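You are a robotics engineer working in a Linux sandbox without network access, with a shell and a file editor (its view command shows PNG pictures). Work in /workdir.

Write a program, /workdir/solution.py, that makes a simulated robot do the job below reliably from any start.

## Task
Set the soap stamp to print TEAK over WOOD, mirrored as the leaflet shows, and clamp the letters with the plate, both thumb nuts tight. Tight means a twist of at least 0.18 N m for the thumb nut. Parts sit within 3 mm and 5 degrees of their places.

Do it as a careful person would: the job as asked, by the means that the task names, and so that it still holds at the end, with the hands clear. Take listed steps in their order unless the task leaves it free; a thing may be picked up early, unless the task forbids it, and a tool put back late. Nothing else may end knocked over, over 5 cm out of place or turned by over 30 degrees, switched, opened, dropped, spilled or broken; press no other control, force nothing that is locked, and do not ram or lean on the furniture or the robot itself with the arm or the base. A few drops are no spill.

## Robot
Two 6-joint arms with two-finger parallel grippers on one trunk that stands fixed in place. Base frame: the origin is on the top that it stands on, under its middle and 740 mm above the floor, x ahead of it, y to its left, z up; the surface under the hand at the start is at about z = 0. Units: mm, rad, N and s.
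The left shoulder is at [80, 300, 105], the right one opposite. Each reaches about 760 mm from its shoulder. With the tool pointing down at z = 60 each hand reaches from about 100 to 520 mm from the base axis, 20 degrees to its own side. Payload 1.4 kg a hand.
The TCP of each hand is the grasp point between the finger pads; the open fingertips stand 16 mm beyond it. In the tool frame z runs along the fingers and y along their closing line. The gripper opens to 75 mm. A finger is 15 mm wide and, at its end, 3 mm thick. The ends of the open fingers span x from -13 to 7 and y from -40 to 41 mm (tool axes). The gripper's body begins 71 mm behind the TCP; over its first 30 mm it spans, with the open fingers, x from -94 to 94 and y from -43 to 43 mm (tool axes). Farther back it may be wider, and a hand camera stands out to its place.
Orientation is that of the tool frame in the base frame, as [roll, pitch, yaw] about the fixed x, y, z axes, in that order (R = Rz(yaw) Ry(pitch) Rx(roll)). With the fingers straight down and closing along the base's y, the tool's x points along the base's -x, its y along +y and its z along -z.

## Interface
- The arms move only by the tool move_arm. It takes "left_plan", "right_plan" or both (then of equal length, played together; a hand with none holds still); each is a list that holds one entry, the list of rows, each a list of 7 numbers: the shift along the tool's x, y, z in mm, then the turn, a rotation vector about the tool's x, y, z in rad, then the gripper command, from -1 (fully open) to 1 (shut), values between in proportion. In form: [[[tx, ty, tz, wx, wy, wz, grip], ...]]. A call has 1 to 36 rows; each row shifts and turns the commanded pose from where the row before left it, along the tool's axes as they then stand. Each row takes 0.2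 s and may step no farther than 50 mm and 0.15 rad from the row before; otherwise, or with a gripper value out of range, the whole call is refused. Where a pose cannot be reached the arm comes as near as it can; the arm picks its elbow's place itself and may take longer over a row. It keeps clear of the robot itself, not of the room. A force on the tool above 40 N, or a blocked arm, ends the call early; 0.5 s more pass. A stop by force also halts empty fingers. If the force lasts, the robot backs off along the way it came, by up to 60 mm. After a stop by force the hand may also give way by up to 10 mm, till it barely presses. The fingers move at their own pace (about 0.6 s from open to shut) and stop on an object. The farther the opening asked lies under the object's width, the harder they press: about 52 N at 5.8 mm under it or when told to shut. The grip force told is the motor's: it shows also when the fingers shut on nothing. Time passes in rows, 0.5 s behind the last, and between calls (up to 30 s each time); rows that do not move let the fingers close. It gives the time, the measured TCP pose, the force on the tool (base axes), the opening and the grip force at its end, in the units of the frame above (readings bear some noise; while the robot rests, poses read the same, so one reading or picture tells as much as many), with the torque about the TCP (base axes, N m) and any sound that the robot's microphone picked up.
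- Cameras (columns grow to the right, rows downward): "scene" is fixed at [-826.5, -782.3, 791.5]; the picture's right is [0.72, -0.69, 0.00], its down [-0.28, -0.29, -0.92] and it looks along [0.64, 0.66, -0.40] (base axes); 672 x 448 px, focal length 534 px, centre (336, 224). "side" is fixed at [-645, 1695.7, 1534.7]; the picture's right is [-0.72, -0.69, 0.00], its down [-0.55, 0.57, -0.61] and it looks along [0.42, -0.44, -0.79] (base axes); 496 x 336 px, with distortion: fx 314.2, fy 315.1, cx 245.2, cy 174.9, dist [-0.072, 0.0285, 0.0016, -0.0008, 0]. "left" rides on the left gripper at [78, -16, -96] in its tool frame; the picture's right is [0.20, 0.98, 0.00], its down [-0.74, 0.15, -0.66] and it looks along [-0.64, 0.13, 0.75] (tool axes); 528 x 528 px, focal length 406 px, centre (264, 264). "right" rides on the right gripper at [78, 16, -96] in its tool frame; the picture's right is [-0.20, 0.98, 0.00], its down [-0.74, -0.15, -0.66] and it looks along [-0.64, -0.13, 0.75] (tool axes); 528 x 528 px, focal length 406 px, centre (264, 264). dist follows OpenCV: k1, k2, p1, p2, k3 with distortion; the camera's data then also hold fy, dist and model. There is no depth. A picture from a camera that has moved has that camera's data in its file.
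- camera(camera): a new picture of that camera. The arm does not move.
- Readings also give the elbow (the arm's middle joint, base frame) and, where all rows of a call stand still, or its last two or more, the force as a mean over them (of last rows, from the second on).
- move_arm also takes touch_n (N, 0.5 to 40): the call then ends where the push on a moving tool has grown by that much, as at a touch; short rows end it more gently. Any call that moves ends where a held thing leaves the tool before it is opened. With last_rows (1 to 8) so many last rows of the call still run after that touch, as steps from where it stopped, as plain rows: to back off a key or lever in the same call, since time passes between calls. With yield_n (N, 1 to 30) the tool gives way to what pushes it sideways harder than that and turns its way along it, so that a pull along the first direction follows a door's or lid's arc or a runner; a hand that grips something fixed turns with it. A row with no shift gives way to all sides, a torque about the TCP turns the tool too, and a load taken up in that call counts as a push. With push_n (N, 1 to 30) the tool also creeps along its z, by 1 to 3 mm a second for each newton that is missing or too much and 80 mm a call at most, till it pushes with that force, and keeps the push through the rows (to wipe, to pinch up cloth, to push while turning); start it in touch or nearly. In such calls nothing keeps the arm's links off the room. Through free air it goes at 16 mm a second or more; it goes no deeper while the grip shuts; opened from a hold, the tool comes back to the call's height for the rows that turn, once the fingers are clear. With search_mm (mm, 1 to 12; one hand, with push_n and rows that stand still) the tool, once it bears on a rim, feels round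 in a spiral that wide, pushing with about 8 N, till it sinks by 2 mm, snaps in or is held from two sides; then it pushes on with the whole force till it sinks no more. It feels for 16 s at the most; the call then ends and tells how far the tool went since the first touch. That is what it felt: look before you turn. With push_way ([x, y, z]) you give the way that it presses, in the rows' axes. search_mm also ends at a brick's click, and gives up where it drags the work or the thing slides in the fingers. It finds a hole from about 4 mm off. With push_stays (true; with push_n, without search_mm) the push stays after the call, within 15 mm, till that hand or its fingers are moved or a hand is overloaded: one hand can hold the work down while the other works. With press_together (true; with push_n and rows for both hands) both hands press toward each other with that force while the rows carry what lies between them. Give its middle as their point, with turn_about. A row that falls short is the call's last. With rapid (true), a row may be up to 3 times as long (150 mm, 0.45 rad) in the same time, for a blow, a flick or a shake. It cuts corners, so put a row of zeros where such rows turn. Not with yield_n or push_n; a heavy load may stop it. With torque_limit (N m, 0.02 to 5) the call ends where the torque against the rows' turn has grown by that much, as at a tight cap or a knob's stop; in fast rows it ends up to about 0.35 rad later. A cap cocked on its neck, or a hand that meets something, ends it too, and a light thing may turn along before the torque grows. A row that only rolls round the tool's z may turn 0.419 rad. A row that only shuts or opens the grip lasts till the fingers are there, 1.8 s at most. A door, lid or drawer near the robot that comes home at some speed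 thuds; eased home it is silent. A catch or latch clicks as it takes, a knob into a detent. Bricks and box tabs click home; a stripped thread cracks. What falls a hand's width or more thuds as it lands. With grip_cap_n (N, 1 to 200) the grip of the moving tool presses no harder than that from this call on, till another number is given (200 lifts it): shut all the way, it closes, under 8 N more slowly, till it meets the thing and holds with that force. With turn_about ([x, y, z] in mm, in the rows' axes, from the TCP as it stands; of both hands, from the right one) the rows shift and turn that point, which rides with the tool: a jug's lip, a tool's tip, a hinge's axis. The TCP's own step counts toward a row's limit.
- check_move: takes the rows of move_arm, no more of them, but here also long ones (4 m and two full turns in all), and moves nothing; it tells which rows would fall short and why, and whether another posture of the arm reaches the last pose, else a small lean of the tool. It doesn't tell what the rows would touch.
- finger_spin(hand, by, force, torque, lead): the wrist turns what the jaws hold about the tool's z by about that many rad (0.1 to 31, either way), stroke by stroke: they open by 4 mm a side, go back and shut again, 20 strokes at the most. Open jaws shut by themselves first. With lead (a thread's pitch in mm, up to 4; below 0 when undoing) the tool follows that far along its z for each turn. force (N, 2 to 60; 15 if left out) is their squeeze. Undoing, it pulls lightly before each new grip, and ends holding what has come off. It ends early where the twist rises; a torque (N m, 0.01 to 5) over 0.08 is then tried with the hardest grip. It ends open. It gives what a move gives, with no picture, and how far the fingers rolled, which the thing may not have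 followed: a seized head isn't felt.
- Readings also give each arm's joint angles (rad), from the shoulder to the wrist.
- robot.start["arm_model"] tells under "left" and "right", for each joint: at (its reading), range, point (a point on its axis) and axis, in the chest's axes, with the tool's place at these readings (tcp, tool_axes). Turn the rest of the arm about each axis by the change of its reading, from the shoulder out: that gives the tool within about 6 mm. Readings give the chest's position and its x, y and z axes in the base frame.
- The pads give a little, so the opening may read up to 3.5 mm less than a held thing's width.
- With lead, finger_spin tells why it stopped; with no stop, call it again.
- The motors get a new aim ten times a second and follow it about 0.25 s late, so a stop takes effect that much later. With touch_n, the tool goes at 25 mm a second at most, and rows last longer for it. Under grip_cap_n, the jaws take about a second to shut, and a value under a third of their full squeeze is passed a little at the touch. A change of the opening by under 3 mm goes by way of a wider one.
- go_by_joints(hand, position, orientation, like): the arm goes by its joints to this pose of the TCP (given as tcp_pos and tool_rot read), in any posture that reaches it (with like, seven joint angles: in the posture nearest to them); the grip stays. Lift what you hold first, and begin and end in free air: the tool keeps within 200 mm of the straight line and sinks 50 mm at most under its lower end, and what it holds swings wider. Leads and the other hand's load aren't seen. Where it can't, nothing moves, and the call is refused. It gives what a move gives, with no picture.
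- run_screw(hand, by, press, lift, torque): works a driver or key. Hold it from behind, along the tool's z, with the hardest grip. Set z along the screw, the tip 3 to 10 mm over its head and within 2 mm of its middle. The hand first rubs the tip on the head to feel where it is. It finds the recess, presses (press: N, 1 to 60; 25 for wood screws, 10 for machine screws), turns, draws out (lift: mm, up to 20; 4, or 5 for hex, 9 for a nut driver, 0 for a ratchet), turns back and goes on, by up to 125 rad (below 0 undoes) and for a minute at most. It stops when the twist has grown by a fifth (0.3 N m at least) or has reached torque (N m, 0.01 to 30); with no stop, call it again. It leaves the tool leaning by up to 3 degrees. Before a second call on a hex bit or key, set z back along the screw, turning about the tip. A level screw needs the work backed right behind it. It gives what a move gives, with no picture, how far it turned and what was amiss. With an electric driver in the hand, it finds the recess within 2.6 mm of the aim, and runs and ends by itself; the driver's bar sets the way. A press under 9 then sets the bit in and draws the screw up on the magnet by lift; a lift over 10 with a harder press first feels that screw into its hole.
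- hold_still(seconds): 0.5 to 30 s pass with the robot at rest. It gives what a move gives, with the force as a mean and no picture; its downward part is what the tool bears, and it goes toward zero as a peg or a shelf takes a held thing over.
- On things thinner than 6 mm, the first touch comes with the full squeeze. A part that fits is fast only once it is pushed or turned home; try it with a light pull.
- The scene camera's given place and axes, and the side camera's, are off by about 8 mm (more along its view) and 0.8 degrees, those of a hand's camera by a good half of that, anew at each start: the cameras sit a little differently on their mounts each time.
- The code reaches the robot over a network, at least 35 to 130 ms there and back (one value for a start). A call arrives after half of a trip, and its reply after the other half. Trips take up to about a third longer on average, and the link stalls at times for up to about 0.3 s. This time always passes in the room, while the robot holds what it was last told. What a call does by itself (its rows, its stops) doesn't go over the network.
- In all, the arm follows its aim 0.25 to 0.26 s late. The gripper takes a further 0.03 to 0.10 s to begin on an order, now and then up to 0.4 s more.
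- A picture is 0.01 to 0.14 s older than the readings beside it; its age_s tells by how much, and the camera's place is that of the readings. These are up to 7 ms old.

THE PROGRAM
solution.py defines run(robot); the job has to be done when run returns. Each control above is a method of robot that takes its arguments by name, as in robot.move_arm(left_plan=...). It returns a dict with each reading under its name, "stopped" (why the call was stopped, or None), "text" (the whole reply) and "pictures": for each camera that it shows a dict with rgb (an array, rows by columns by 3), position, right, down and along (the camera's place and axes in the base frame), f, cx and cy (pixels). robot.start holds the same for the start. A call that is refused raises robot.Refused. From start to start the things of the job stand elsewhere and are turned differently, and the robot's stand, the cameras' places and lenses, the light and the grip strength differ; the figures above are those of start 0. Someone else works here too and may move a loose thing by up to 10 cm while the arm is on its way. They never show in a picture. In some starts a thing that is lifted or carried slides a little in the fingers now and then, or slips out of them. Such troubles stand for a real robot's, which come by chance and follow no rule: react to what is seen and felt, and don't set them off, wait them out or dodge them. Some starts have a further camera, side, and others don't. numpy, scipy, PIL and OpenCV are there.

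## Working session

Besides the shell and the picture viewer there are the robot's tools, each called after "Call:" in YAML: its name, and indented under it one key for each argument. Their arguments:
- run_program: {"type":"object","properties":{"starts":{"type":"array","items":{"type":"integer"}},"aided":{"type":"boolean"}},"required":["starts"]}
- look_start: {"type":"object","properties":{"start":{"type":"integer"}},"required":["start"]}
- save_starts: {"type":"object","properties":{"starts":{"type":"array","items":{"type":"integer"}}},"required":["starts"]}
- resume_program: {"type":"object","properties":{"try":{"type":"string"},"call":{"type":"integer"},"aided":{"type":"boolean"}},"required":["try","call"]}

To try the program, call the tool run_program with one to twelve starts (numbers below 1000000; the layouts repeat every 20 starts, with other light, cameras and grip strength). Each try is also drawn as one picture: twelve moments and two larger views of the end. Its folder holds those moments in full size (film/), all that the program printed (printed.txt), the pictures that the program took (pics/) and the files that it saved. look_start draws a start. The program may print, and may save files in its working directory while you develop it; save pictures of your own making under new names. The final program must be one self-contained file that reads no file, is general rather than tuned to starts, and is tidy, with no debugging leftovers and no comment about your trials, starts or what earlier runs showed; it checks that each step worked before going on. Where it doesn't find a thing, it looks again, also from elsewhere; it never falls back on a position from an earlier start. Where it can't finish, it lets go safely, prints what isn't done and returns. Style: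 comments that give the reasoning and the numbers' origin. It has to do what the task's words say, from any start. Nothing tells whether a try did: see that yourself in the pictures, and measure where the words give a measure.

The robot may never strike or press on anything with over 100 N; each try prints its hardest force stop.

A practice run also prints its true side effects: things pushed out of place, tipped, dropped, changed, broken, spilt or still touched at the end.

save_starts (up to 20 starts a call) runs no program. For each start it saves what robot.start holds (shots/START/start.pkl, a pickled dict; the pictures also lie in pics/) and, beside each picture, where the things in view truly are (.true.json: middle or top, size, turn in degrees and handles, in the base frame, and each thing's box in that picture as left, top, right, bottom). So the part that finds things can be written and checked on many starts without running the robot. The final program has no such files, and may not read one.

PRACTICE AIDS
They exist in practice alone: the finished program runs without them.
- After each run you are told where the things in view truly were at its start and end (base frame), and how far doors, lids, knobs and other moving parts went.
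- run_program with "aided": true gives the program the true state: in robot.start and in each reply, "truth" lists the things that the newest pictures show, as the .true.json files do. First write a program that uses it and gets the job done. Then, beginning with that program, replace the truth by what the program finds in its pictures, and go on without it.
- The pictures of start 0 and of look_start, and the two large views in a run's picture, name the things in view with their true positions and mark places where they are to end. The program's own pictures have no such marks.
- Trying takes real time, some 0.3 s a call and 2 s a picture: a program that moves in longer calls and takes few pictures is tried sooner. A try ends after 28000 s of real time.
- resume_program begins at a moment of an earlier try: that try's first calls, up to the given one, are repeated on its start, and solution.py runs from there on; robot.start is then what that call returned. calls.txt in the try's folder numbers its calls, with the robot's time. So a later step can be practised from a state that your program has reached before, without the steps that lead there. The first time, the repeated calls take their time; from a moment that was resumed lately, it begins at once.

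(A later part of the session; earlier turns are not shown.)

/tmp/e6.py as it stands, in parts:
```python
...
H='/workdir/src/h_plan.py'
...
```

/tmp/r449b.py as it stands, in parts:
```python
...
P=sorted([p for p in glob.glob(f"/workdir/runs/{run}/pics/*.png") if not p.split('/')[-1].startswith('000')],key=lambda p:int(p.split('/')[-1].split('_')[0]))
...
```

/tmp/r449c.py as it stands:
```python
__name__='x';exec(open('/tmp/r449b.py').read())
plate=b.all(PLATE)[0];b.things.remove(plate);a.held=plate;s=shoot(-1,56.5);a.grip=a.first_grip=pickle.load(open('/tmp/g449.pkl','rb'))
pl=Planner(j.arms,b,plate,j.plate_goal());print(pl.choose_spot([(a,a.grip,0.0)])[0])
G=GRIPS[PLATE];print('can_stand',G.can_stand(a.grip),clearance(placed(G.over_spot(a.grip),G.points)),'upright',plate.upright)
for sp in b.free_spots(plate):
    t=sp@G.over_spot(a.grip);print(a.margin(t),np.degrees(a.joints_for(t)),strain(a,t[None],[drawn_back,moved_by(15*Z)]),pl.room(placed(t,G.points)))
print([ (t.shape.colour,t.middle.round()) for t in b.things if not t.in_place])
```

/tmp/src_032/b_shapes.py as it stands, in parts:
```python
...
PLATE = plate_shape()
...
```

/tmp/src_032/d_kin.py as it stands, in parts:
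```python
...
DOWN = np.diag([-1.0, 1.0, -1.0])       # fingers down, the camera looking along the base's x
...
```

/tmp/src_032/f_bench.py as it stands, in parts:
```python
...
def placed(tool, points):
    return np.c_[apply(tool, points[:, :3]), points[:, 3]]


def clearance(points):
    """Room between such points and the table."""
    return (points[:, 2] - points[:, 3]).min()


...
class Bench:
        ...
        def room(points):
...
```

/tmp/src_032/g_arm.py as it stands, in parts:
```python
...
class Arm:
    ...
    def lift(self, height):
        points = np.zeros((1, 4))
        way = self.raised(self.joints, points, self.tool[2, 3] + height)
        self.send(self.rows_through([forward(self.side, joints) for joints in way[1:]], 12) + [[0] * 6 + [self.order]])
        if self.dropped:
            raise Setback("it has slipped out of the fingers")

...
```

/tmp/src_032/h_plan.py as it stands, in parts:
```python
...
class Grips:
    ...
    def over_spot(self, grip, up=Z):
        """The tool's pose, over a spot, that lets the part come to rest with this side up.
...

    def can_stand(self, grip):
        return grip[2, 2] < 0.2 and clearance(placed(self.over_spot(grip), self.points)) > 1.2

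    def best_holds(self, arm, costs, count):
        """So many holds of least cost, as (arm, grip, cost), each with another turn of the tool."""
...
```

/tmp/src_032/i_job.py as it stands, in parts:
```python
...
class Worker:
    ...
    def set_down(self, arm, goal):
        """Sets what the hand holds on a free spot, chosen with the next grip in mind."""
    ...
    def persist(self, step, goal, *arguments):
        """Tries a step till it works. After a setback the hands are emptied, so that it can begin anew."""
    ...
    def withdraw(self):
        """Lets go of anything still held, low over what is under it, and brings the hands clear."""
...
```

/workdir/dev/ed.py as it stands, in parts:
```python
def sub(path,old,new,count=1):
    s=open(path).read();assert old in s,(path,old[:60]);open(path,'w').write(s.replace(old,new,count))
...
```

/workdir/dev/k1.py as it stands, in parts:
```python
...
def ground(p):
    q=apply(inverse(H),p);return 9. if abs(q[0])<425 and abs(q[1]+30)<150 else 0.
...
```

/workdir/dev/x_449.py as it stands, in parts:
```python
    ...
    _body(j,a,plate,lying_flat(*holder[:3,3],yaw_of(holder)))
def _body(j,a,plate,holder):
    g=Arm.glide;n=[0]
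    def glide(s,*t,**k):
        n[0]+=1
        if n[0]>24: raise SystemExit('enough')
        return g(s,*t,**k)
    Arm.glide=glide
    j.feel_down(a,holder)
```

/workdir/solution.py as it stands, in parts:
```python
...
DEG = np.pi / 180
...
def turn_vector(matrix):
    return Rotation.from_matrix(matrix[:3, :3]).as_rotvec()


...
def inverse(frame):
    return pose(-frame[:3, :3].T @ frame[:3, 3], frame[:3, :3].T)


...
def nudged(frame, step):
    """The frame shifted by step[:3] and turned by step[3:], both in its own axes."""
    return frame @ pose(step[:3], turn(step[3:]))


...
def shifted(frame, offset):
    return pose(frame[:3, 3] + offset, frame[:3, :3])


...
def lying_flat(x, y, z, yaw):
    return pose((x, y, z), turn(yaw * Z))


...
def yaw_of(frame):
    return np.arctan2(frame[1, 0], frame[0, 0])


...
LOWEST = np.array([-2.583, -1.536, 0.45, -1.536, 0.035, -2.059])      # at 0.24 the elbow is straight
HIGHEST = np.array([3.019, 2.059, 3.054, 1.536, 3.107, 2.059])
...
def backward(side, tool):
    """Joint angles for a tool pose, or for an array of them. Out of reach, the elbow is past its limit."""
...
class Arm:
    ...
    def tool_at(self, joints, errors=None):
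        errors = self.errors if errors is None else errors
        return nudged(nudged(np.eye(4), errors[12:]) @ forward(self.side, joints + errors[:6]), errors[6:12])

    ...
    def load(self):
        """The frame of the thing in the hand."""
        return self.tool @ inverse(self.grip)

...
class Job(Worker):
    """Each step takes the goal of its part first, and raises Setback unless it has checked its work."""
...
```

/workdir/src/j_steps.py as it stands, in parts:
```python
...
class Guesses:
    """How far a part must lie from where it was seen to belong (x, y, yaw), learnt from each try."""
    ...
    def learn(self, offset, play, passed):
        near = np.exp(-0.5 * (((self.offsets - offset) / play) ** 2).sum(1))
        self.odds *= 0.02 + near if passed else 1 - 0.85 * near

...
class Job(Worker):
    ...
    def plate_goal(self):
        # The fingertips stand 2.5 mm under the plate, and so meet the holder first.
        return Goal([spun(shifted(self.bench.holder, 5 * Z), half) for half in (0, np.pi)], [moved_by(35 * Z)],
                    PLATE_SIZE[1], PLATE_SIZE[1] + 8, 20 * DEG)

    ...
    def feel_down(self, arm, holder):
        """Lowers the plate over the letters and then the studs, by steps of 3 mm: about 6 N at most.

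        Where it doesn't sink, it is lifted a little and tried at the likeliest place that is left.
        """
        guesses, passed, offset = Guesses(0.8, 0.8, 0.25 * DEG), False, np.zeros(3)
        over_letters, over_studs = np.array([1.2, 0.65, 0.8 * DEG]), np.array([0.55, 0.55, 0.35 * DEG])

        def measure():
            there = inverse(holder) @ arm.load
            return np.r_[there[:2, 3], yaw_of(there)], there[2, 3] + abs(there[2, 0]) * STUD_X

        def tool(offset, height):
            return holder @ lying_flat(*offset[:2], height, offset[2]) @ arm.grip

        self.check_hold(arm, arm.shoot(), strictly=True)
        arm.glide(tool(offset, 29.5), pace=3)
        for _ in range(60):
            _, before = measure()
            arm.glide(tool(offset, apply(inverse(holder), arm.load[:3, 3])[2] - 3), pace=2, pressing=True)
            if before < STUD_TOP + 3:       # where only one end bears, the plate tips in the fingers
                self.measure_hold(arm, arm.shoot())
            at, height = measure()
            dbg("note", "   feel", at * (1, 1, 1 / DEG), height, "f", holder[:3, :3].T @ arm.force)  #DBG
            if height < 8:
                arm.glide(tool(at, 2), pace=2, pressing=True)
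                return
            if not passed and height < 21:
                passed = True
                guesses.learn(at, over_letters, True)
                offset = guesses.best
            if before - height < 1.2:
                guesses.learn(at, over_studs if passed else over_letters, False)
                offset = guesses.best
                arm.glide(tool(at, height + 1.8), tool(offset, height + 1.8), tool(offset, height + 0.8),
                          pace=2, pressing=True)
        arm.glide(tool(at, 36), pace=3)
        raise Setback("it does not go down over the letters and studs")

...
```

```bash
cd /workdir; cat runs/035_start449/calls.txt | tail -30 | cut -c1-330; cat runs/035_start449/printed.txt | tail -20; cat dev/hook.py
```

```text
417 875.7 s move_arm
418 876.9 s move_arm
419 877.0 s camera
420 880.1 s move_arm
421 880.2 s camera
422 880.3 s camera
423 881.8 s move_arm
424 883.0 s move_arm
425 884.2 s move_arm
426 885.8 s move_arm
427 887.0 s move_arm
428 888.6 s move_arm
429 889.8 s move_arm
430 891.6 s move_arm
431 892.8 s move_arm
432 894.6 s move_arm
433 895.8 s move_arm
434 897.6 s move_arm
435 898.8 s move_arm
436 900.6 s move_arm
437 901.8 s move_arm
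438 903.6 s move_arm
439 904.8 s move_arm
440 906.6 s move_arm
441 907.8 s move_arm
442 909.6 s move_arm
443 910.8 s move_arm
444 912.4 s move_arm
445 913.6 s move_arm
446 915.4 s move_arm
SystemExit: enough
# ---- development hook (never in the final program) ----
import pickle,time,sys,traceback,os
np.set_printoptions(precision=2,suppress=True,linewidth=200)
_L=dict(calls=0,pics=0,t=0,truth={},n=0,t0=time.time());_out=None;MAXPICS=480
def P(*a):
    print('[c%d p%d t%.0f]'%(_L['calls'],_L['pics'],_L['t']),*[round(x,2) if isinstance(x,float) else x for x in a],file=_out,flush=True)
class Spy:
    def __init__(s,r): s.r=r;s.start=r.start;s.Refused=r.Refused;s.see(r.start)
    def see(s,o):
        _L['t']=o.get('time',_L['t'])
        _L['now']=o.get('truth') or []
        if o.get('truth'):
            names={t['name'] for t in o['truth']}
            for t in o['truth']:
                k=[k for k,v in _L['truth'].items() if v['name']==t['name'] and (t['name'] not in('thumb nut','letter o block') or norm(np.subtract(v['centre'],t['centre']))<20)]
                _L['truth'][k[0] if k else len(_L['truth'])]=t
    def __getattr__(s,n):
        def f(**k):
            if _L['pics']>MAXPICS: raise SystemExit('budget')
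            o=getattr(s.r,n)(**k);_L['calls']+=1;_L['pics']+=len(o.get('pictures') or {});s.see(o)
            extra=[l for l in o['text'].split('\n') if not l.startswith(('time:','left_','right_','chest')) and l.strip() and 'joints allow' not in l]
            extra=[l for l in extra if 'changed by as much' not in l];st=o.get('stopped');st=None if st and 'changed by as much' in st else st
            if n!='camera' and (st or extra): P(n,'stop:',st,'|',' / '.join(extra)[:420])
            return o
        return f
def _gauge():
    h=[t for t in _L['truth'].values() if t['name']=='type holder']
    if not h or 'bench' not in _L: return np.eye(4)
    return lying_flat(*h[0]['centre'][:2],HOLDER_TOP,h[0]['yaw']*DEG)@inverse(_L['bench'].holder)
def _near(thing):
    key='block' if thing.shape is BLOCK else 'nut' if thing.shape is NUT else 'plate'
    c=[t for t in _L['truth'].values() if key in t['name']]
    if not c: return ''
    m=apply(_gauge(),thing.middle)
    t=min(c,key=lambda t:norm(m-t['centre']));return f"| true {t['name'][6:9]} d={np.round(m-t['centre'],1)} yaw {t['yaw']} tilt {t['tilt']}"
_SH={'brass':BLOCK,'red':NUT,'steel':PLATE}
def _save(j,tag):
    def th(t): return {**t.__dict__,'shape':t.shape.colour}
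    S=dict(arms=[{**{k:v for k,v in a.__dict__.items() if k not in('robot','bench')},'open_shot':a.open_shot.__dict__,'held':a.held and th(a.held)} for a in j.arms],
           bench={**j.bench.__dict__,'things':[th(t) for t in j.bench.things]},truth=_L['truth'])
    pickle.dump(S,open(f'state_{tag}.pkl','wb'));P('STATE',tag,'at call',_L['calls'])
def _load(robot,path):
    S=pickle.load(open(path,'rb'));j=Job(robot)
    def th(d):
        t=Thing(_SH[d['shape']],d['frame']);t.__dict__.update({**d,'shape':t.shape});return t
    j.bench.__dict__.update({**S['bench'],'things':[th(d) for d in S['bench']['things']]});j.bench.set_holder(j.bench.holder)
    for a,d in zip(j.arms,S['arms']):
        s=Shot.__new__(Shot);s.__dict__.update(d['open_shot']);a.__dict__.update({**d,'open_shot':s,'held':d['held'] and th(d['held'])})
    _L['bench']=j.bench;_L['truth']=S['truth'];return j
def _th(t): return f"{t.shape.colour} {t.letter} {t.lead:.2f} w{t.worth*1e3:.1f} {t.middle.round()} yaw {yaw_of(t.frame)/DEG:.0f} tilt {np.arccos(np.clip(t.frame[2,2],-1,1))/DEG:.0f} {_near(t)}"
def _draw(tag,shot,shape,frame,text):
    k=2;im=cv2.resize(np.clip(shot.rgb[:,:,::-1],0,255).astype('u1'),None,fx=k,fy=k,interpolation=cv2.INTER_CUBIC)
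    m=match_edges(shot,shape,frame,shot.blank()==0,2,True)
    if m is not None:
        u=shot.project(frame,m[0]);res=((m[1]-u)*m[2]).sum(1)
        for p,e in zip(u,res): cv2.circle(im,tuple(np.round(((p+.5)*k-.5)*16).astype(int)),18,(0,255,0) if abs(e)<.9 else (0,0,255),-1,cv2.LINE_AA,4)
    im=im[::-1,::-1].copy();cv2.putText(im,f"p{_L['pics']} {tag} {text}",(4,30),0,1,(0,255,255),2)
    _L['n']+=1;cv2.imwrite(f"o{_L['pics']:03d}_{tag}.jpg",im,[cv2.IMWRITE_JPEG_QUALITY,80])
def dbg(what,*a):
    if what=='note': P(*a)
    elif what=='fit':
        tag,shot,shape,fit=a[:4];d=difference(a[4],fit.frame) if len(a)>4 else np.zeros(6)
        P('  fit',tag,'%.2f'%fit.share,fit.matched,d[:3],d[3:]/DEG);_draw(tag,shot,shape,fit.frame,'%.2f'%fit.share)
    elif what=='calib':
        j,m=a
        if len(j.holder_views)%10==0: P('calib rms %.2f'%np.sqrt((m**2).mean()),j.bench.holder[:2,3],yaw_of(j.bench.holder)/DEG,*[np.r_[x.errors[:6]/DEG,x.errors[12:15],x.errors[15:]/DEG].round(1) for x in j.arms]);_L['bench']=j.bench
    elif what=='state': _save(*a)
    elif what=='survey':
        for t in a[0].bench.things: P(' ',_th(t))
    elif what=='plan':
        t,p=a;P('PLAN',_th(t))
        if p: T=t.frame@p[1]@p.approach.skew;P('    ',p[0].side,'direct' if p.direct else 'relay',p.approach.opening,p.approach.room,(turn_vector(p.approach.skew)/DEG).round(),'grip',p[1][:3,3].round(1),'z',p[1][:3,2].round(2),'joints',(p[0].joints_for(T)/DEG).round(),'cpu %.0f'%time.process_time())
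    elif what=='take': P('  take',a[0].letter,'%.2f w%.1f'%(a[0].lead,a[0].worth*1e3),a[1][:3],a[1][3:]/DEG,_near(a[0]))
    elif what=='lag':
        arm,lag,r=a;_LAG.append((_L['calls'],arm.side,arm.aim.copy(),lag,bool(r['stopped']),arm.held is not None,arm.force.copy()))
        if norm(lag[:3])>6: P('  LAG',arm.side,arm.aim[:3,:3]@lag[:3],lag[3:]/DEG,arm.force)
    elif what=='grip': P('  grip w',a[0].width,'miss',a[1][:3],a[1][3:]/DEG,'f',a[0].force)
    elif what=='stuck':
        arm,holder=a;shot=arm.shoot();_draw('stuck',shot,HOLDER,shot.seen_from_here(holder),'')
    elif what=='down': P('  down at',a[1][:3,3].round(),'dz',a[0].tool[2,3]-a[1][2,3],'f',a[0].force)
_run=run;_LAG=[];_META=[]
_shoot=Arm.shoot
def _sh(s):
    o=_shoot(s);_META.append(dict(call=_L['calls'],pic=_L['pics'],side=s.side,opening=o.opening,camera=o.camera,hand=s.hand,white=s.white,holder=s.bench.holder,grip=s.grip if s.held else None,held=s.held and s.held.shape.colour,
        things=[(t.shape.colour,t.frame,t.letter,t.in_place) for t in s.bench.things],truth=list(_L['truth'].values()),now=_L['now']));return o
Arm.shoot=_sh
def run(robot):
    global _out
    _out=open('log.txt','w')
    try: _run(Spy(robot))
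    except BaseException: P(traceback.format_exc());print(traceback.format_exc().strip().split(chr(10))[-1][:150])
    pickle.dump((_LAG,_META),open('meta.pkl','wb'))
    P('END real %.0f cpu %.0f'%(time.time()-_L['t0'],time.process_time()))
```

```bash
cd /workdir; cat > /tmp/l449.py <<'E'
__name__='x';exec(open('/workdir/solution.py').read())
L,M=pickle.load(open('/workdir/runs/035_start449/meta.pkl','rb'))
class R: 
    start={s+k:v for s in('left','right') for k,v in (('_tcp_pos',[398,297,131]),('_tool_rot',[3.14,0,3.14]),('_width',70),('_ft_force',[0,0,0]),('_torque',[0,0,0]))}
j=Job(R());H,A,T=pickle.load(open('/tmp/c449.pkl','rb'))
for a,(e,h,w) in zip(j.arms,A): a.errors,a.hand,a.white=e,h,w
a=j.arms[0];g=M[-1]['grip'];print(g)
holder=shifted(H,H[:3,:3]@np.array([2.08,1.91,-.81]));holder=lying_flat(*holder[:3,3],yaw_of(holder))
def rel(r):
    t=inverse(holder)@a.tool_at(backward(a.side,r))@inverse(g);return np.r_[t[:3,3],turn_vector(t)/DEG]
for c,side,aim,lag,st,held,f in L:
    print(c,rel(aim),rel(nudged(aim,lag)),holder[:3,:3].T@f, (backward(side,nudged(aim,lag))-backward(side,aim))/DEG)
print(backward(side,aim)/DEG,LOWEST/DEG,HIGHEST/DEG)
print([ (t['name'],t['centre'],t['yaw'],t['tilt']) for t in M[-1]['now']])
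print([ (t['name'],t['centre'],t['yaw'],t['tilt']) for t in M[-1]['truth']])
E
python3 /tmp/l449.py; ls runs/035_start449/pics runs/035_start449/film
```

```text
[[ 1.    0.    0.    1.15]
 [ 0.   -1.   -0.   -0.21]
 [ 0.    0.   -1.   14.25]
 [ 0.    0.    0.    1.  ]]
3 [-0.05  0.02 29.53  0.24  0.05 -0.03] [-0.94  0.76 29.16  0.23  0.34  0.05] [-0.31  0.39 -0.2 ] [-0.08  0.04 -0.03 -0.23 -0.2  -0.15]
4 [-0.05  0.02 26.16  0.24  0.05 -0.03] [-0.87  0.26 26.77  0.24  0.34  0.05] [-1.33  1.48  2.4 ] [-0.03 -0.07 -0.08 -0.07 -0.19 -0.11]
5 [-0.05  0.02 23.77  0.24  0.05 -0.03] [-1.38  0.24 25.94  0.17  0.46  0.15] [0.09 0.8  5.3 ] [-0.03 -0.08 -0.44  0.25 -0.32 -0.21]
6 [ 0.1  -0.27 27.27  0.24  0.05 -0.01] [-1.17  0.97 27.39  0.23  0.22  0.05] [-1.02  0.98  1.9 ] [-0.06  0.28 -0.5   0.09 -0.12 -0.12]
7 [ 0.1  -0.27 24.39  0.24  0.05 -0.01] [-1.26  0.81 26.52  0.41  0.33  0.05] [-3.54  2.24  7.8 ] [-0.02  0.01 -0.56  0.22 -0.06 -0.07]
8 [ 0.18 -0.31 27.69  0.24  0.05 -0.07] [-1.38  1.79 27.55  0.35  0.22  0.05] [-1.82  0.87  1.7 ] [-0.08  0.39 -0.62  0.02 -0.04 -0.21]
9 [ 0.18 -0.31 24.55  0.24  0.05 -0.07] [-1.3   1.62 26.46  0.52  0.45  0.1 ] [ 0.41 -0.49  4.  ] [-0.08 -0.02 -0.48  0.01 -0.06 -0.25]
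10 [ 0.18 -0.31 27.79  0.24  0.05 -0.07] [-1.48  1.41 27.11  0.4   0.34  0.11] [-2.92  0.85  1.7 ] [-0.04  0.22 -0.24 -0.31 -0.07 -0.22]
11 [ 0.18 -0.31 24.11  0.24  0.05 -0.07] [-1.38  1.69 26.51  0.4   0.34  0.11] [-3.44  2.04  7.5 ] [-0.09  0.18 -0.88  0.37 -0.07 -0.27]
12 [ 0.18 -0.31 27.69  0.24  0.05 -0.07] [-1.59  1.9  27.21  0.4   0.34  0.11] [-2.33  1.86  2.2 ] [-0.09  0.31 -0.43 -0.21 -0.07 -0.26]
13 [ 0.18 -0.31 24.21  0.24  0.05 -0.07] [-1.53  1.71 26.43  0.52  0.57  0.09] [-0.9  -0.22  5.3 ] [-0.1  -0.06 -0.5  -0.02 -0.13 -0.27]
14 [ 0.18 -0.31 27.9   0.24  0.05 -0.07] [-2.2   1.84 27.44  0.51  0.46  0.21] [-3.14  2.45  1.7 ] [-0.01  0.23 -0.32 -0.39 -0.06 -0.3 ]
15 [ 0.18 -0.31 24.44  0.24  0.05 -0.07] [-2.3   1.36 26.6   0.57  0.57  0.21] [-4.04  2.33  8.3 ] [ 0.03 -0.03 -0.54 -0.04 -0.09 -0.25]
16 [ 0.18 -0.31 28.07  0.24  0.05 -0.07] [-2.39  2.12 27.39  0.4   0.35  0.22] [-2.02  1.17  1.1 ] [-0.03  0.49 -0.66 -0.15 -0.08 -0.32]
17 [ 0.18 -0.31 24.39  0.24  0.05 -0.07] [-2.    2.16 26.5   0.63  0.51  0.16] [-3.56  3.24  7.5 ] [-0.05  0.06 -0.66 -0.01 -0.01 -0.27]
18 [ 0.18 -0.31 27.9   0.24  0.05 -0.07] [-1.69  1.71 27.5   0.4   0.34  0.16] [-1.73  1.57  1.2 ] [-0.05  0.29 -0.42 -0.2  -0.07 -0.29]
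19 [ 0.18 -0.31 24.5   0.24  0.05 -0.07] [-1.53  2.14 26.49  0.63  0.57  0.15] [-3.83  1.83  7.2 ] [-0.11 -0.08 -0.42 -0.15 -0.05 -0.33]
20 [ 0.18 -0.31 27.98  0.24  0.05 -0.07] [-1.32  2.28 27.5   0.39  0.35  0.16] [-2.24  2.36  1.2 ] [-0.15  0.31 -0.44 -0.2  -0.08 -0.38]
21 [ 0.18 -0.31 24.5   0.24  0.05 -0.07] [-1.34  2.23 26.7   0.63  0.58  0.15] [-4.15  3.03  7.8 ] [-0.14 -0.1  -0.43 -0.12 -0.05 -0.36]
22 [ 0.18 -0.31 28.18  0.24  0.05 -0.07] [-1.18  1.59 27.65  0.34  0.23  0.11] [-2.63  1.55  0.5 ] [-0.08  0.32 -0.42 -0.11 -0.04 -0.26]
23 [ 0.18 -0.31 24.65  0.24  0.05 -0.07] [-0.89  1.49 26.62  0.4   0.35  0.16] [-2.63  1.85  7.1 ] [-0.11  0.05 -0.58  0.2  -0.08 -0.34]
24 [ 0.18 -0.31 27.8   0.24  0.05 -0.07] [-1.3   1.89 27.31  0.4   0.35  0.16] [-2.22  1.36  1.4 ] [-0.11  0.25 -0.33 -0.25 -0.08 -0.34]
25 [ 0.18 -0.31 24.31  0.24  0.05 -0.07] [-1.05  2.03 26.8   0.63  0.58  0.15] [-3.85  2.63  7.9 ] [-0.14 -0.2  -0.35 -0.11 -0.05 -0.36]
26 [ 0.18 -0.31 28.29  0.24  0.05 -0.07] [-0.38  2.06 27.49  0.34  0.12  0.12] [-1.09 -0.62  0.3 ] [-0.17  0.35 -0.38 -0.09  0.02 -0.36]
[ 49.72  32.49  74.74  67.55  90.6  -39.87] [-147.99  -88.01   25.78  -88.01    2.01 -117.97] [172.98 117.97 174.98  88.01 178.02 117.97]
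[('letter t block', [364.0, -57.0, 34.0], -89.0, 0), ('letter e block', [364.0, -39.0, 34.0], -90.0, 0), ('letter a block', [365.0, -21.0, 34.0], -89.0, 0), ('letter k block', [364.0, -3.0, 34.0], -90.0, 0), ('letter w block', [330.0, -57.0, 34.0], -89.0, 0), ('letter o block', [331.0, -39.0, 34.0], -91.0, 0), ('letter o block', [330.0, -21.0, 34.0], 89.0, 0), ('letter d block', [330.0, -3.0, 34.0], -90.0, 0), ('keeper plate', [346.0, -32.0, 63.0], -90.0, 1), ('thumb nut', [407.0, 112.0, 17.0], -115.0, 0), ('thumb nut', [256.0, -329.0, 17.0], 63.0, 0), ('type holder', [347.0, -30.0, 24.0], -90.0, 0), ('stamp board', [317.0, -30.0, 10.0], -90.0, 0), ('leaflet', [582.0, -30.0, 133.0], -90.0, 0), ('letter l block', [402.0, 190.0, 26.0], -90.0, 0), ('letter i block', [337.0, 245.0, 26.0], 90.0, 0)]
[('letter t block', [364.0, -57.0, 34.0], -89.0, 0), ('letter e block', [364.0, -39.0, 34.0], -90.0, 0), ('letter a block', [365.0, -21.0, 34.0], -89.0, 0), ('letter k block', [364.0, -3.0, 34.0], -90.0, 0), ('letter w block', [330.0, -57.0, 34.0], -89.0, 0), ('letter o block', [330.0, -21.0, 34.0], 89.0, 0), ('letter d block', [330.0, -3.0, 34.0], -90.0, 0), ('keeper plate', [346.0, -32.0, 63.0], -90.0, 1), ('thumb nut', [407.0, 112.0, 17.0], -115.0, 0), ('thumb nut', [256.0, -329.0, 17.0], 63.0, 0), ('type holder', [347.0, -30.0, 24.0], -90.0, 0), ('stamp board', [317.0, -30.0, 10.0], -90.0, 0), ('leaflet', [582.0, -30.0, 133.0], -90.0, 0), ('letter l block', [402.0, 190.0, 26.0], -90.0, 0), ('letter i block', [337.0, 245.0, 26.0], 90.0, 0)]
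runs/035_start449/film:
00_0s.png
01_23s.png
02_50s.png
03_132s.png
04_168s.png
05_221s.png
06_277s.png
07_349s.png
08_437s.png
09_607s.png
10_754s.png
11_915s.png

runs/035_start449/pics:
468_left.json
468_left.png
469_right.json
469_right.png
```

View /workdir/runs/035_start449/film.png

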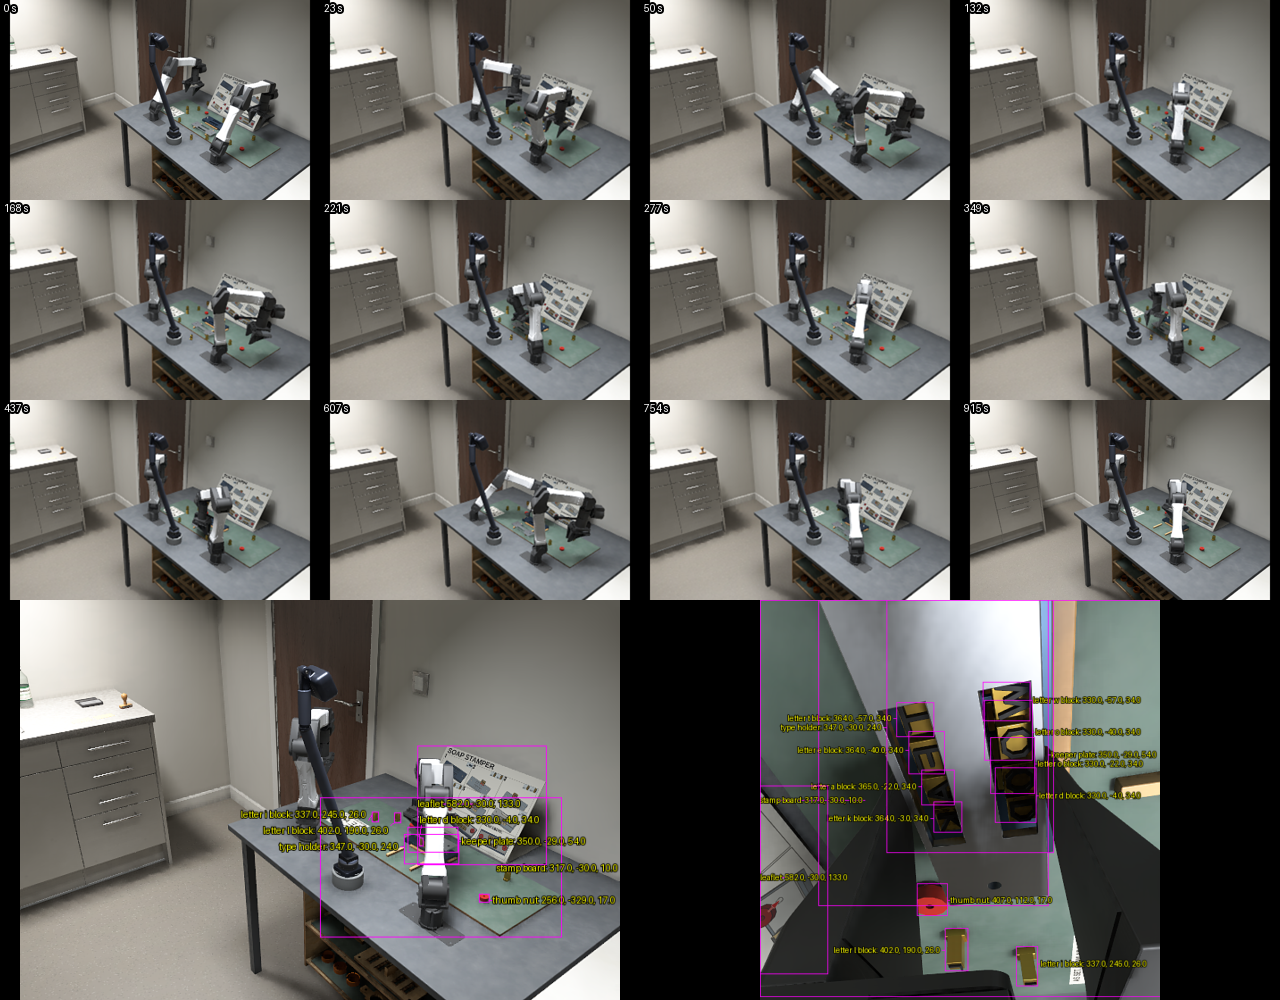

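```bash
cd /workdir; for f in runs/0[12]*/log.txt runs/03[01]*/log.txt; do n=$(grep -c " feel " $f); [ $n -gt 0 ] && echo -n "$n "; done; echo; for f in $(grep -lc " feel " runs/02*/log.txt runs/03[01]*/log.txt); do n=$(grep -c " feel " $f); [ $n -gt 17 ] && { echo $f; grep " feel " $f | cut -c18-90; }; done | head -120; grep -n "def set_down" -A32 src/i_job.py; grep -n "def persist" -A28 src/i_job.py;  grep -n "def empty" -A22 src/i_job.py; sed -n 218,262p src/h_plan.py; grep -n "def free_spots" -A30 src/f_bench.py
```

```text
22 7 63 26 9 18 10 14 17 7 10 9 9 7 9 7 13 21 11 6 13 8 8 69 5 7 11 9 10 8 23 10 14 15 9 9 13 7 8 8 16 8 9 8 9 8 17 8 12 10 10 15 13 8 8 16 51 11 10 10 17 8 12 8 7 15 10 9 6 
runs/020_start58/log.txt
  feel [-0.14 -0.79 -0.13] 27.01 f [-0.3  -0.11 -0.6 ]
  feel [ 0.64 -0.57 -0.28] 24.8 f [1.57 1.34 1.8 ]
  feel [ 0.41 -0.61 -0.24] 24.4 f [1.   0.22 2.7 ]
  feel [-0.37  0.43 -0.1 ] 23.64 f [1.95 2.34 4.  ]
  feel [-0.17  0.08 -0.18] 23.17 f [-0.89 -0.32  3.3 ]
  feel [-0.4   0.54 -0.2 ] 21.76 f [ 0.9  -0.08 -0.7 ]
  feel [ 0.27  0.12 -0.2 ] 18.45 f [-0.69 -0.52 -0.4 ]
  feel [ 0.24 -0.1  -0.2 ] 15.75 f [-0.51  0.39 -1.2 ]
  feel [-0.01  0.5  -0.29] 14.94 f [ 0.42 -0.99 -1.8 ]
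  feel [-0.52  0.03 -0.26] 12.83 f [-0.29 -0.51 -1.6 ]
  feel [-0.74 -0.1  -0.27] 10.92 f [ 0.5  -0.19 -0.4 ]
  feel [-0.13  0.01 -0.36] 8.99 f [-0.18 -0.7   0.3 ]
  feel [ 0.1  -0.13 -0.58] 9.16 f [-1.21  0.27 -0.7 ]
  feel [-0.14 -0.14 -0.23] 10.29 f [ 1.07  1.52 -1.6 ]
  feel [-0.16 -0.08 -0.15] 9.67 f [ 0.37  1.41 -1.2 ]
  feel [-0.51  0.1  -0.09] 9.35 f [0.09 0.3  0.4 ]
  feel [-0.95  0.18 -0.1 ] 9.07 f [0.76 1.92 1.8 ]
   feel [-0.89 -0.16  0.01] 8.49 f [0.6  0.11 1.9 ]
   feel [-0.72 -0.59 -0.14] 8.62 f [1.16 1.83 1.7 ]
   feel [-2.18  0.17  0.02] 8.3 f [0.88 1.02 1.5 ]
   feel [-2.74  0.37  0.02] 7.67 f [2.46 2.05 5.3 ]
runs/021_start65/log.txt
 feel [ 1.08 -0.88  0.17] 25.96 f [-1.83  1.77 -1.1 ]
 feel [0.56 0.36 0.29] 22.78 f [ 0.32 -0.99 -0.6 ]
 feel [ 0.95 -0.47  0.18] 19.59 f [-0.6  -0.01 -0.4 ]
 feel [ 1.44 -0.92  0.29] 16.55 f [ 0.51 -0.59 -1.1 ]
 feel [ 1.63 -0.08  0.26] 14.49 f [ 2.84 -2.35  2.6 ]
 feel [1.51 0.15 0.24] 13.86 f [ 2.62 -1.15  6.1 ]
 feel [1.4  0.12 0.24] 13.75 f [ 1.13 -1.88  6.3 ]
 feel [ 1.16 -0.17  0.18] 14.12 f [ 2.11 -0.56  4.5 ]
  feel [ 1.5  -0.41  0.19] 14.05 f [-0.33  1.39  3.3 ]
  feel [ 2.01 -0.44  0.24] 14.28 f [ 3.54 -2.04  4.7 ]
  feel [ 2.28 -1.09  0.23] 13.96 f [ 2.52 -1.25  6.8 ]
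  feel [ 1.9  -1.    0.19] 13.45 f [ 2.04 -2.06  9.  ]
  feel [ 2.29 -0.96  0.24] 13.8 f [ 2.64 -1.95  7.6 ]
  feel [ 2.28 -0.86  0.27] 13.67 f [ 2.83 -1.85  7.1 ]
  feel [ 2.11 -1.31  0.22] 13.72 f [ 2.83 -1.75  5.9 ]
  feel [ 2.09 -1.48  0.29] 13.96 f [ 3.86 -3.03  7.5 ]
  feel [ 2.25 -1.08  0.3 ] 14.07 f [-0.32  1.29  3.3 ]
  feel [ 2.32 -1.29  0.31] 14.14 f [ 1.93 -1.77  5.5 ]
  feel [ 2.57 -1.56  0.3 ] 14.01 f [ 3.33 -1.54  7.  ]
  feel [ 2.37 -1.95  0.28] 14.2 f [ 2.73 -1.55  5.1 ]
  feel [ 2.32 -1.65  0.33] 14.0 f [ 3.04 -2.34  6.4 ]
  feel [ 2.27 -1.6   0.32] 13.83 f [ 2.93 -1.45  7.  ]
  feel [ 1.93 -1.73  0.3 ] 13.99 f [ 3.23 -1.54  7.4 ]
  feel [ 2.97 -2.04  0.4 ] 14.16 f [ 2.14 -1.96  5.6 ]
  feel [ 2.83 -2.33  0.31] 14.06 f [ 3.94 -2.13  7.8 ]
  feel [ 3.06 -2.    0.38] 14.11 f [0.49 0.51 3.7 ]
  feel [ 2.66 -2.25  0.31] 13.94 f [ 2.87 -3.65  7.9 ]
  feel [ 2.74 -2.27  0.32] 14.15 f [ 1.93 -1.77  5.4 ]
  feel [ 3.14 -2.42  0.35] 14.15 f [ 2.72 -1.25  5.3 ]
  feel [ 3.62 -1.97  0.45] 13.76 f [ 1.85 -2.87  6.5 ]
  feel [ 3.07 -2.16  0.29] 13.83 f [ 3.63 -1.63  8.4 ]
  feel [ 2.78 -1.91  0.34] 14.12 f [ 3.15 -2.84  7.4 ]
  feel [ 2.4  -1.66  0.33] 14.38 f [ 3.04 -2.34  5.2 ]
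  feel [ 3.37 -1.73  0.42] 14.21 f [ 2.64 -1.95  5.8 ]
  feel [ 2.48 -1.62  0.27] 14.49 f [ 3.22 -0.94  5.8 ]
  feel [ 2.41 -1.56  0.31] 14.2 f [ 3.64 -2.23  7.8 ]
  feel [ 2.38 -1.78  0.26] 14.03 f [ 1.61 -0.67  5.  ]
  feel [ 2.92 -1.82  0.33] 13.91 f [ 2.94 -2.15  7.2 ]
  feel [ 2.83 -1.64  0.38] 13.5 f [ 3.65 -2.53  8.8 ]
  feel [ 3.   -2.06  0.33] 13.6 f [ 2.02 -0.96  6.9 ]
  feel [ 2.75 -2.28  0.28] 13.74 f [ 3.53 -1.54  9.6 ]
  feel [ 2.98 -1.79  0.38] 13.49 f [0.09 0.3  6.9 ]
  feel [ 2.81 -1.8   0.35] 13.27 f [0.2 0.  6.9]
  feel [ 2.73 -1.23  0.49] 13.98 f [ 2.83 -1.75  6.  ]
  feel [ 2.54 -1.04  0.46] 13.94 f [ 2.13 -1.86  5.8 ]
  feel [ 2.58 -1.18  0.45] 13.61 f [-1.52  1.17  4.7 ]
  feel [ 3.31 -0.92  0.49] 13.9 f [-1.53  1.77  4.2 ]
  feel [ 2.58 -1.72  0.4 ] 13.65 f [ 2.23 -1.36  7.6 ]
  feel [ 3.07 -1.06  0.49] 13.89 f [ 2.24 -1.96  7.2 ]
  feel [ 3.32 -1.1   0.49] 13.93 f [ 1.33 -1.68  7.4 ]
  feel [ 3.   -1.74  0.42] 13.86 f [ 2.73 -1.85  7.7 ]
  feel [ 3.14 -1.87  0.44] 13.99 f [ 2.46 -3.16  6.  ]
  feel [ 3.38 -1.75  0.42] 13.76 f [ 1.74 -2.37  7.9 ]
  feel [ 3.6  -1.82  0.47] 13.47 f [ 1.83 -1.77  8.4 ]
  feel [ 2.99 -1.45  0.51] 13.98 f [ 3.33 -1.64  6.7 ]
  feel [ 3.13 -1.14  0.58] 13.64 f [ 2.94 -2.05  7.9 ]
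  feel [ 2.91 -0.94  0.61] 13.59 f [ 3.84 -1.93  7.7 ]
  feel [ 2.69 -0.8   0.57] 13.57 f [ 3.64 -1.93  9.1 ]
  feel [ 2.96 -1.29  0.55] 13.95 f [ 3.65 -2.73  6.5 ]
  feel [ 3.39 -1.64  0.53] 13.66 f [ 3.82 -1.13  8.6 ]
  feel [-0.05 -0.02  0.06] 27.68 f [ 0.1 -0.2 -0.4]
  feel [ 0.03 -0.03  0.06] 26.08 f [-0.4   0.09 -0.9 ]
  feel [-0.83  0.5   0.06] 22.54 f [ 0.92 -0.78 -0.9 ]
  feel [ 0.5  -0.06  0.06] 20.33 f [ 0.5  -0.09 -1.5 ]
  feel [0.7  0.13 0.06] 18.16 f [-0.71  0.48 -0.2 ]
  feel [ 0.69 -0.67  0.06] 16.47 f [ 0.4   0.01 -0.4 ]
  feel [0.46 0.28 0.11] 12.65 f [ 0.91 -0.48  0.6 ]
  feel [ 0.8  -0.07  0.12] 9.75 f [ 0.4   0.21 -0.5 ]
   feel [1.35 0.41 0.25] 6.78 f [ 1.72 -1.06 -1.7 ]
runs/022_start81/log.txt
  feel [-0.14 -0.63 -0.07] 26.88 f [ 0.4  0.2 -0.5]
  feel [ 0.27 -0.44 -0.07] 24.83 f [0.7 1.  0.6]
  feel [ 0.37 -0.34 -0.07] 24.44 f [0.51 1.4  4.6 ]
  feel [0.28 0.35 0.03] 24.64 f [ 0.2 -0.   0.7]
  feel [ 0.48  0.25 -0.08] 24.34 f [0.81 1.6  5.  ]
  feel [0.5  0.65 0.03] 24.27 f [0.6 0.6 3.3]
  feel [ 0.8   0.45 -0.08] 24.07 f [1.2 1.2 4.6]
  feel [ 1.31 -0.7   0.12] 23.73 f [0.71 2.1  4.6 ]
  feel [1.37 0.7  0.35] 24.19 f [ 0.6 -0.3  4. ]
  feel [ 0.56 -1.15  0.32] 21.05 f [ 0.9 -0.  -1.5]
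  feel [ 0.56 -0.83  0.34] 18.24 f [-0.6 -1.3 -0.6]
  feel [ 0.95 -1.13  0.34] 16.54 f [ 0.3  0.6 -0.1]
  feel [ 0.18 -0.93  0.38] 13.9 f [ 0.7  0.1 -0.8]
  feel [ 0.11 -1.56  0.24] 11.47 f [ 0.3  1.2 -0.2]
  feel [ 0.92 -1.17  0.05] 10.32 f [ 1.3  1.  -0.7]
  feel [ 0.9  -0.61  0.09] 9.36 f [-0.9  0.3 -0.5]
  feel [-0.16 -0.45  0.05] 8.77 f [ 0.8 -0.6 -0.4]
  feel [ 0.53 -0.54 -0.05] 9.05 f [ 0.5  0.3 -0.4]
  feel [ 0.24 -0.35  0.04] 8.67 f [0.3 0.9 0. ]
  feel [-0.77 -0.5   0.09] 8.25 f [2.1  1.29 0.8 ]
  feel [-1.11 -0.24  0.1 ] 8.24 f [1.41 1.39 1.9 ]
  feel [-0.37 -0.34  0.36] 8.26 f [0.81 1.7  1.3 ]
   feel [-0.85 -0.3   0.39] 7.77 f [1.41 2.29 1.5 ]
runs/024_start135/log.txt
   feel [-0.29 -0.67 -0.03] 27.56 f [-1.82  2.79  3.5 ]
   feel [-0.47 -0.56 -0.03] 25.36 f [-0.11  1.6  -0.4 ]
   feel [-0.58 -0.13 -0.02] 24.66 f [-1.41  1.89  2.3 ]
322:    def set_down(self, arm, goal):
323-        """Sets what the hand holds on a free spot, chosen with the next grip in mind."""
324-        thing, opening = arm.held, kind_of_grip(arm.held.shape, arm.grip).opening
325-        for _ in range(4):
326-            tool = Planner(self.arms, self.bench, thing, goal).choose_spot([(arm, arm.grip, 0.0)])[2]
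327-            if tool is None:
328-                break
329-            grip, spot = arm.grip, tool @ inverse(arm.grip)
330-            ground = apply(spot, thing.shape.corners)[:, 2].min()
331-            thing.bad_spots.append(spot[:3, 3])
332-            self.go(arm, shifted(tool, 15 * Z))
333-            shot = arm.shoot()
334-            self.check_hold(arm, shot)
335-            self.bench.take_in(shot, self.view_past_load(arm, shot))
336-            tool = shifted(tool, (ground - apply(tool @ inverse(arm.grip), thing.shape.corners)[:, 2].min()) * Z)
337-            free = crowding(self.bench.obstacles(), arm.outline(opening), shifted(tool, 4 * Z), [], 0)
338-            if norm(difference(grip, arm.grip)[3:]) < 0.1 and np.isfinite(free):
339-                # The arm gives about 0.6 mm for each newton, so it needs no stop on the force.
340-                arm.glide(shifted(tool, 8 * Z), shifted(tool, -4 * Z), pace=3, pressing=True)
341-                dbg("down", arm, tool)  #DBG
342-                arm.glide(shifted(arm.tool, -0.5 * Z), pace=4, pressing=True)
343-                self.let_go(arm, opening + 4)
344-                # From an edge it drops onto a face.
345-                standing = lying_flat(*thing.frame[:2, 3], ground, yaw_of(thing.frame))
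346-                thing.frame = standing if thing.frame[2, 2] > 0.5 else thing.shape.levelled(thing.frame)
347-                thing.looks, thing.bad_grips, thing.bad_spots = [], [], []
348-                return
349-        raise Setback("there is no free spot to set a part down")
350-
351-    def fetch(self, shape, goal, letter=None):
352-        """Returns an arm that holds such a thing in a grip that can bring it to the goal."""
353-        for _ in range(5):
354-            thing = self.seek(shape, letter)
362:    def persist(self, step, goal, *arguments):
363-        """Tries a step till it works. After a setback the hands are emptied, so that it can begin anew."""
364-        for _ in range(12):
365-            try:
366-                for arm in self.arms:
367-                    self.empty(arm, goal)
368-                return step(goal, *arguments)
369-            except Setback as setback:
370-                self.trouble = setback
371-                dbg("note", "SETBACK", setback)  #DBG
372-        raise Failure(self.trouble)
373-
374-    def empty(self, arm, goal):
375-        if arm.dropped:
376-            arm.held = None
377-            self.bench.search_anew(arm.tool[:3, 3])
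378-        if arm.held is not None:
379-            self.set_down(arm, goal)
380-
381-    def withdraw(self):
382-        """Lets go of anything still held, low over what is under it, and brings the hands clear."""
383-        for arm in self.arms:
384-            with contextlib.suppress(Setback):
385-                if arm.held is not None and not arm.dropped:
386-                    lowest = apply(arm.load, arm.held.shape.corners)[:, 2].min()
387-                    lower = shifted(arm.tool, (self.bench.ground_at(arm.tool[:3, 3]) - lowest - 2) * Z)
388-                    arm.send(arm.rows_through([forward(arm.side, arm.joints_for(lower))], 5), touch_n=6)
389-                    self.let_go(arm, arm.width + 12)
390-            try:
374:    def empty(self, arm, goal):
375-        if arm.dropped:
376-            arm.held = None
377-            self.bench.search_anew(arm.tool[:3, 3])
378-        if arm.held is not None:
379-            self.set_down(arm, goal)
380-
381-    def withdraw(self):
382-        """Lets go of anything still held, low over what is under it, and brings the hands clear."""
383-        for arm in self.arms:
384-            with contextlib.suppress(Setback):
385-                if arm.held is not None and not arm.dropped:
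386-                    lowest = apply(arm.load, arm.held.shape.corners)[:, 2].min()
387-                    lower = shifted(arm.tool, (self.bench.ground_at(arm.tool[:3, 3]) - lowest - 2) * Z)
388-                    arm.send(arm.rows_through([forward(arm.side, arm.joints_for(lower))], 5), touch_n=6)
389-                    self.let_go(arm, arm.width + 12)
390-            try:
391-                arm.park()
392-            except Setback:
393-                arm.held = None
394-                arm.lift(60)
395-
396-
        endings = [(grips.over_spot(hold[1]), hold, np.minimum(costs, 3 * self.CHANGE + remote), costs, next_tools)
                   for hold in holds if held.can_stand(hold[1])]
        if not (self.thing.upright and endings):
            # It may also be laid on its side, turned so that a slanting grip can stand it up.
            sides = [up for up in grips.shape.ups if abs(up[2]) < 0.3]
            nearest = [np.argmin(np.array(sides) @ grip[:3, 2]) for _, grip, _ in holds] if sides else []
            for i in set(nearest):
                lying = grips.shape.resting(sides[i])
                slanting = [0 if stands and clearance(placed(lying @ grip, grips.points)) > 2.5 else np.inf
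                            for grip, stands in zip(grips.poses, grips.standing)] + grips.dislike
                costs, next_tools = self.onward(spots @ lying, dict.fromkeys(self.arms, slanting), 4)
                rest = costs + 5 * self.CHANGE + remote
                endings += [(grips.over_spot(hold[1], sides[i]), hold, rest, costs, next_tools)
                            for hold, side in zip(holds, nearest) if side == i]
        detour = np.linalg.norm(spots[:, :3, 3] - self.goal.frames[0][:3, 3], axis=1) / 400
        ways = [drawn_back, moved_by(15 * Z)]
        totals = np.array([cost + strain(arm, spots @ over_spot, ways) + rest + detour
                           for over_spot, (arm, _, cost), rest, _, _ in endings])
        # Crowding is slow to work out and only adds to the cost, so the cheapest are tried first.
        for flat in np.argsort(totals, axis=None)[:4000]:
            if totals.flat[flat] >= best[0]:
                break
            (over_spot, hold, _, costs, next_tools), i = endings[flat // len(spots)], flat % len(spots)
            total = totals.flat[flat] + crowding(self.room, held.points, spots[i] @ over_spot, ways)
            if total + costs[i] < np.inf:
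                total += crowding(self.room, grips.points, next_tools[i], [drawn_back])
            if total < best[0]:
                best = total, hold, spots[i] @ over_spot
        return best


# Poses of the tool that have the origin in view, a little under the fingertips in the picture.
VIEWS = {side: np.array([
    pose(rotation=turn(yaw * DEG * Z) @ turn(-tilt * DEG * Y) @ turn(lean * DEG * X) @ DOWN)
    @ pose(-MOUNT[side][:3, 3] - distance * np.array([-np.sin(24 * DEG), 0, np.cos(24 * DEG)]))
    for yaw in range(0, 360, 15) for tilt in (-30, -15, 0, 15, 30, 45) for lean in (-20, 0, 20)
    for distance in (200, 235, 280, 340)]) for side in HANDED}


def choose_view(arms, bench, point, earlier, slants, normal=Z, searching=False):
    """An arm and a pose for a look at a point: close, unlike the earlier poses, and within a range
    of degrees from the normal. Seen from straight above, a flat face may mirror the lamp.

    In a search it is rather the pose that shows most of what has not been searched.
    """
270:    def free_spots(self, thing):
271-        """Frames in which a thing can be set down: flat and empty, on the board or close beside it."""
272-        if thing.shape is PLATE:
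273-            return np.array([self.on_rests, spun(self.on_rests, np.pi)])
274-        room = self.obstacles(thing)
275-        spots = [np.r_[cell[:2], self.ground_at(cell)] for cell in self.cells[self.cells[:, 0] < 480]
276-                 if abs(self.inside_board(cell)) > 24 and self.inside_board(cell) > -90
277-                 and all(norm((cell - bad)[:2]) > 45 for bad in thing.bad_spots)]
278-        disc = np.vstack([(0, 0), polygon(0, 0, 16, 6), polygon(0, 0, 32, 14)])
279-        ring = np.array([(x, y, z, 0) for x, y in disc for z in (6, 14)])
280-        return np.array([lying_flat(*spot, yaw * DEG) for spot in spots
281-                         if spot[2] <= BOARD_TOP and room(ring + np.r_[spot, 0]) > 2.5 for yaw in range(0, 360, 15)])
282-
283-
```

```bash
cd /workdir; cat > /tmp/e1.py <<'E'
exec(open('dev/ed.py').read())
sub('src/h_plan.py','''    def can_stand(self, grip):
        return grip[2, 2] < 0.2 and clearance(placed(self.over_spot(grip), self.points)) > 1.2
''','''    def can_stand(self, grip):
        """Whether the hand stays off the ground. The plate goes on its rests, beside which there is room."""
        return self.shape is PLATE or grip[2, 2] < 0.2 and clearance(placed(self.over_spot(grip), self.points)) > 1.2
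''')
sub('src/j_steps.py','''        Where it doesn't sink, it is lifted a little and tried at the likeliest place that is left.
        """
        guesses, passed, offset = Guesses(0.8, 0.8, 0.25 * DEG), False, np.zeros(3)
        over_letters, over_studs = np.array([1.2, 0.65, 0.8 * DEG]), np.array([0.55, 0.55, 0.35 * DEG])
''','''        Where it doesn't sink, it is lifted a little and tried at the likeliest place that is left.
        In such small moves friction can hold the arm up to 3 mm beside its command, try after try,
        so half of each miss is added to a lead by which the command goes beyond that place.
        """
        guesses, passed, offset, lead = Guesses(0.8, 0.8, 0.25 * DEG), False, np.zeros(3), np.zeros(3)
        over_letters, over_studs = np.array([1.2, 0.65, 0.8 * DEG]), np.array([0.55, 0.55, 0.35 * DEG])
        longest_lead = np.array([3, 3, 0.6 * DEG])
''')
sub('src/j_steps.py','''                guesses.learn(at, over_letters, True)
                offset = guesses.best
            if before - height < 1.2:
                guesses.learn(at, over_studs if passed else over_letters, False)
                offset = guesses.best
''','''                guesses.learn(at, over_letters, True)
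                offset = guesses.best + lead
            if before - height < 1.2:
                lead = np.clip(lead + (guesses.best - at) / 2, -longest_lead, longest_lead)
                guesses.learn(at, over_studs if passed else over_letters, False)
                offset = guesses.best + lead
''')
sub('src/j_steps.py','''height, "f", holder[:3, :3].T @ arm.force)  #DBG
            if height < 8''','''height, "f", holder[:3, :3].T @ arm.force, offset * (1, 1, 1 / DEG), guesses.best * (1, 1, 1 / DEG))  #DBG
            if height < 8''')
E
python3 /tmp/e1.py
python3 - <<'E'
s=open('/workdir/dev/x_449.py').read()
s=s[:s.index('def _body')]+'''def _body(j,a,plate,holder):
    j.feel_down(a,holder)
    P('DOWN')
    a.lift(45)
    j.set_down(a,j.plate_goal())
    P('SET DOWN',plate.frame)
    j.persist(j.set_plate,j.plate_goal())
    P('SEATED')
    j.withdraw()
'''
open('/workdir/dev/x_449.py','w').write(s)
E
./build.sh dev dev/x_449.py; python3 /tmp/r449c.py
```

```text
built 0.9 s
1.2886286541561653
can_stand True -1.918656254858778 upright True
0.5900965438387198 [ 64.43  20.15 100.47  54.2   90.4  -25.24] [0.] 8.081343745141222
-0.499592248111151 [ 56.25   3.46 121.39  49.33  90.39 146.6 ] [inf] 8.081343745141222
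[('brass', array([ 384., -312.,   26.])), ('red', array([ 236., -333.,   18.])), ('brass', array([393., 188.,  24.])), ('brass', array([327., 242.,  29.])), ('red', array([395., 107.,  17.]))]
```

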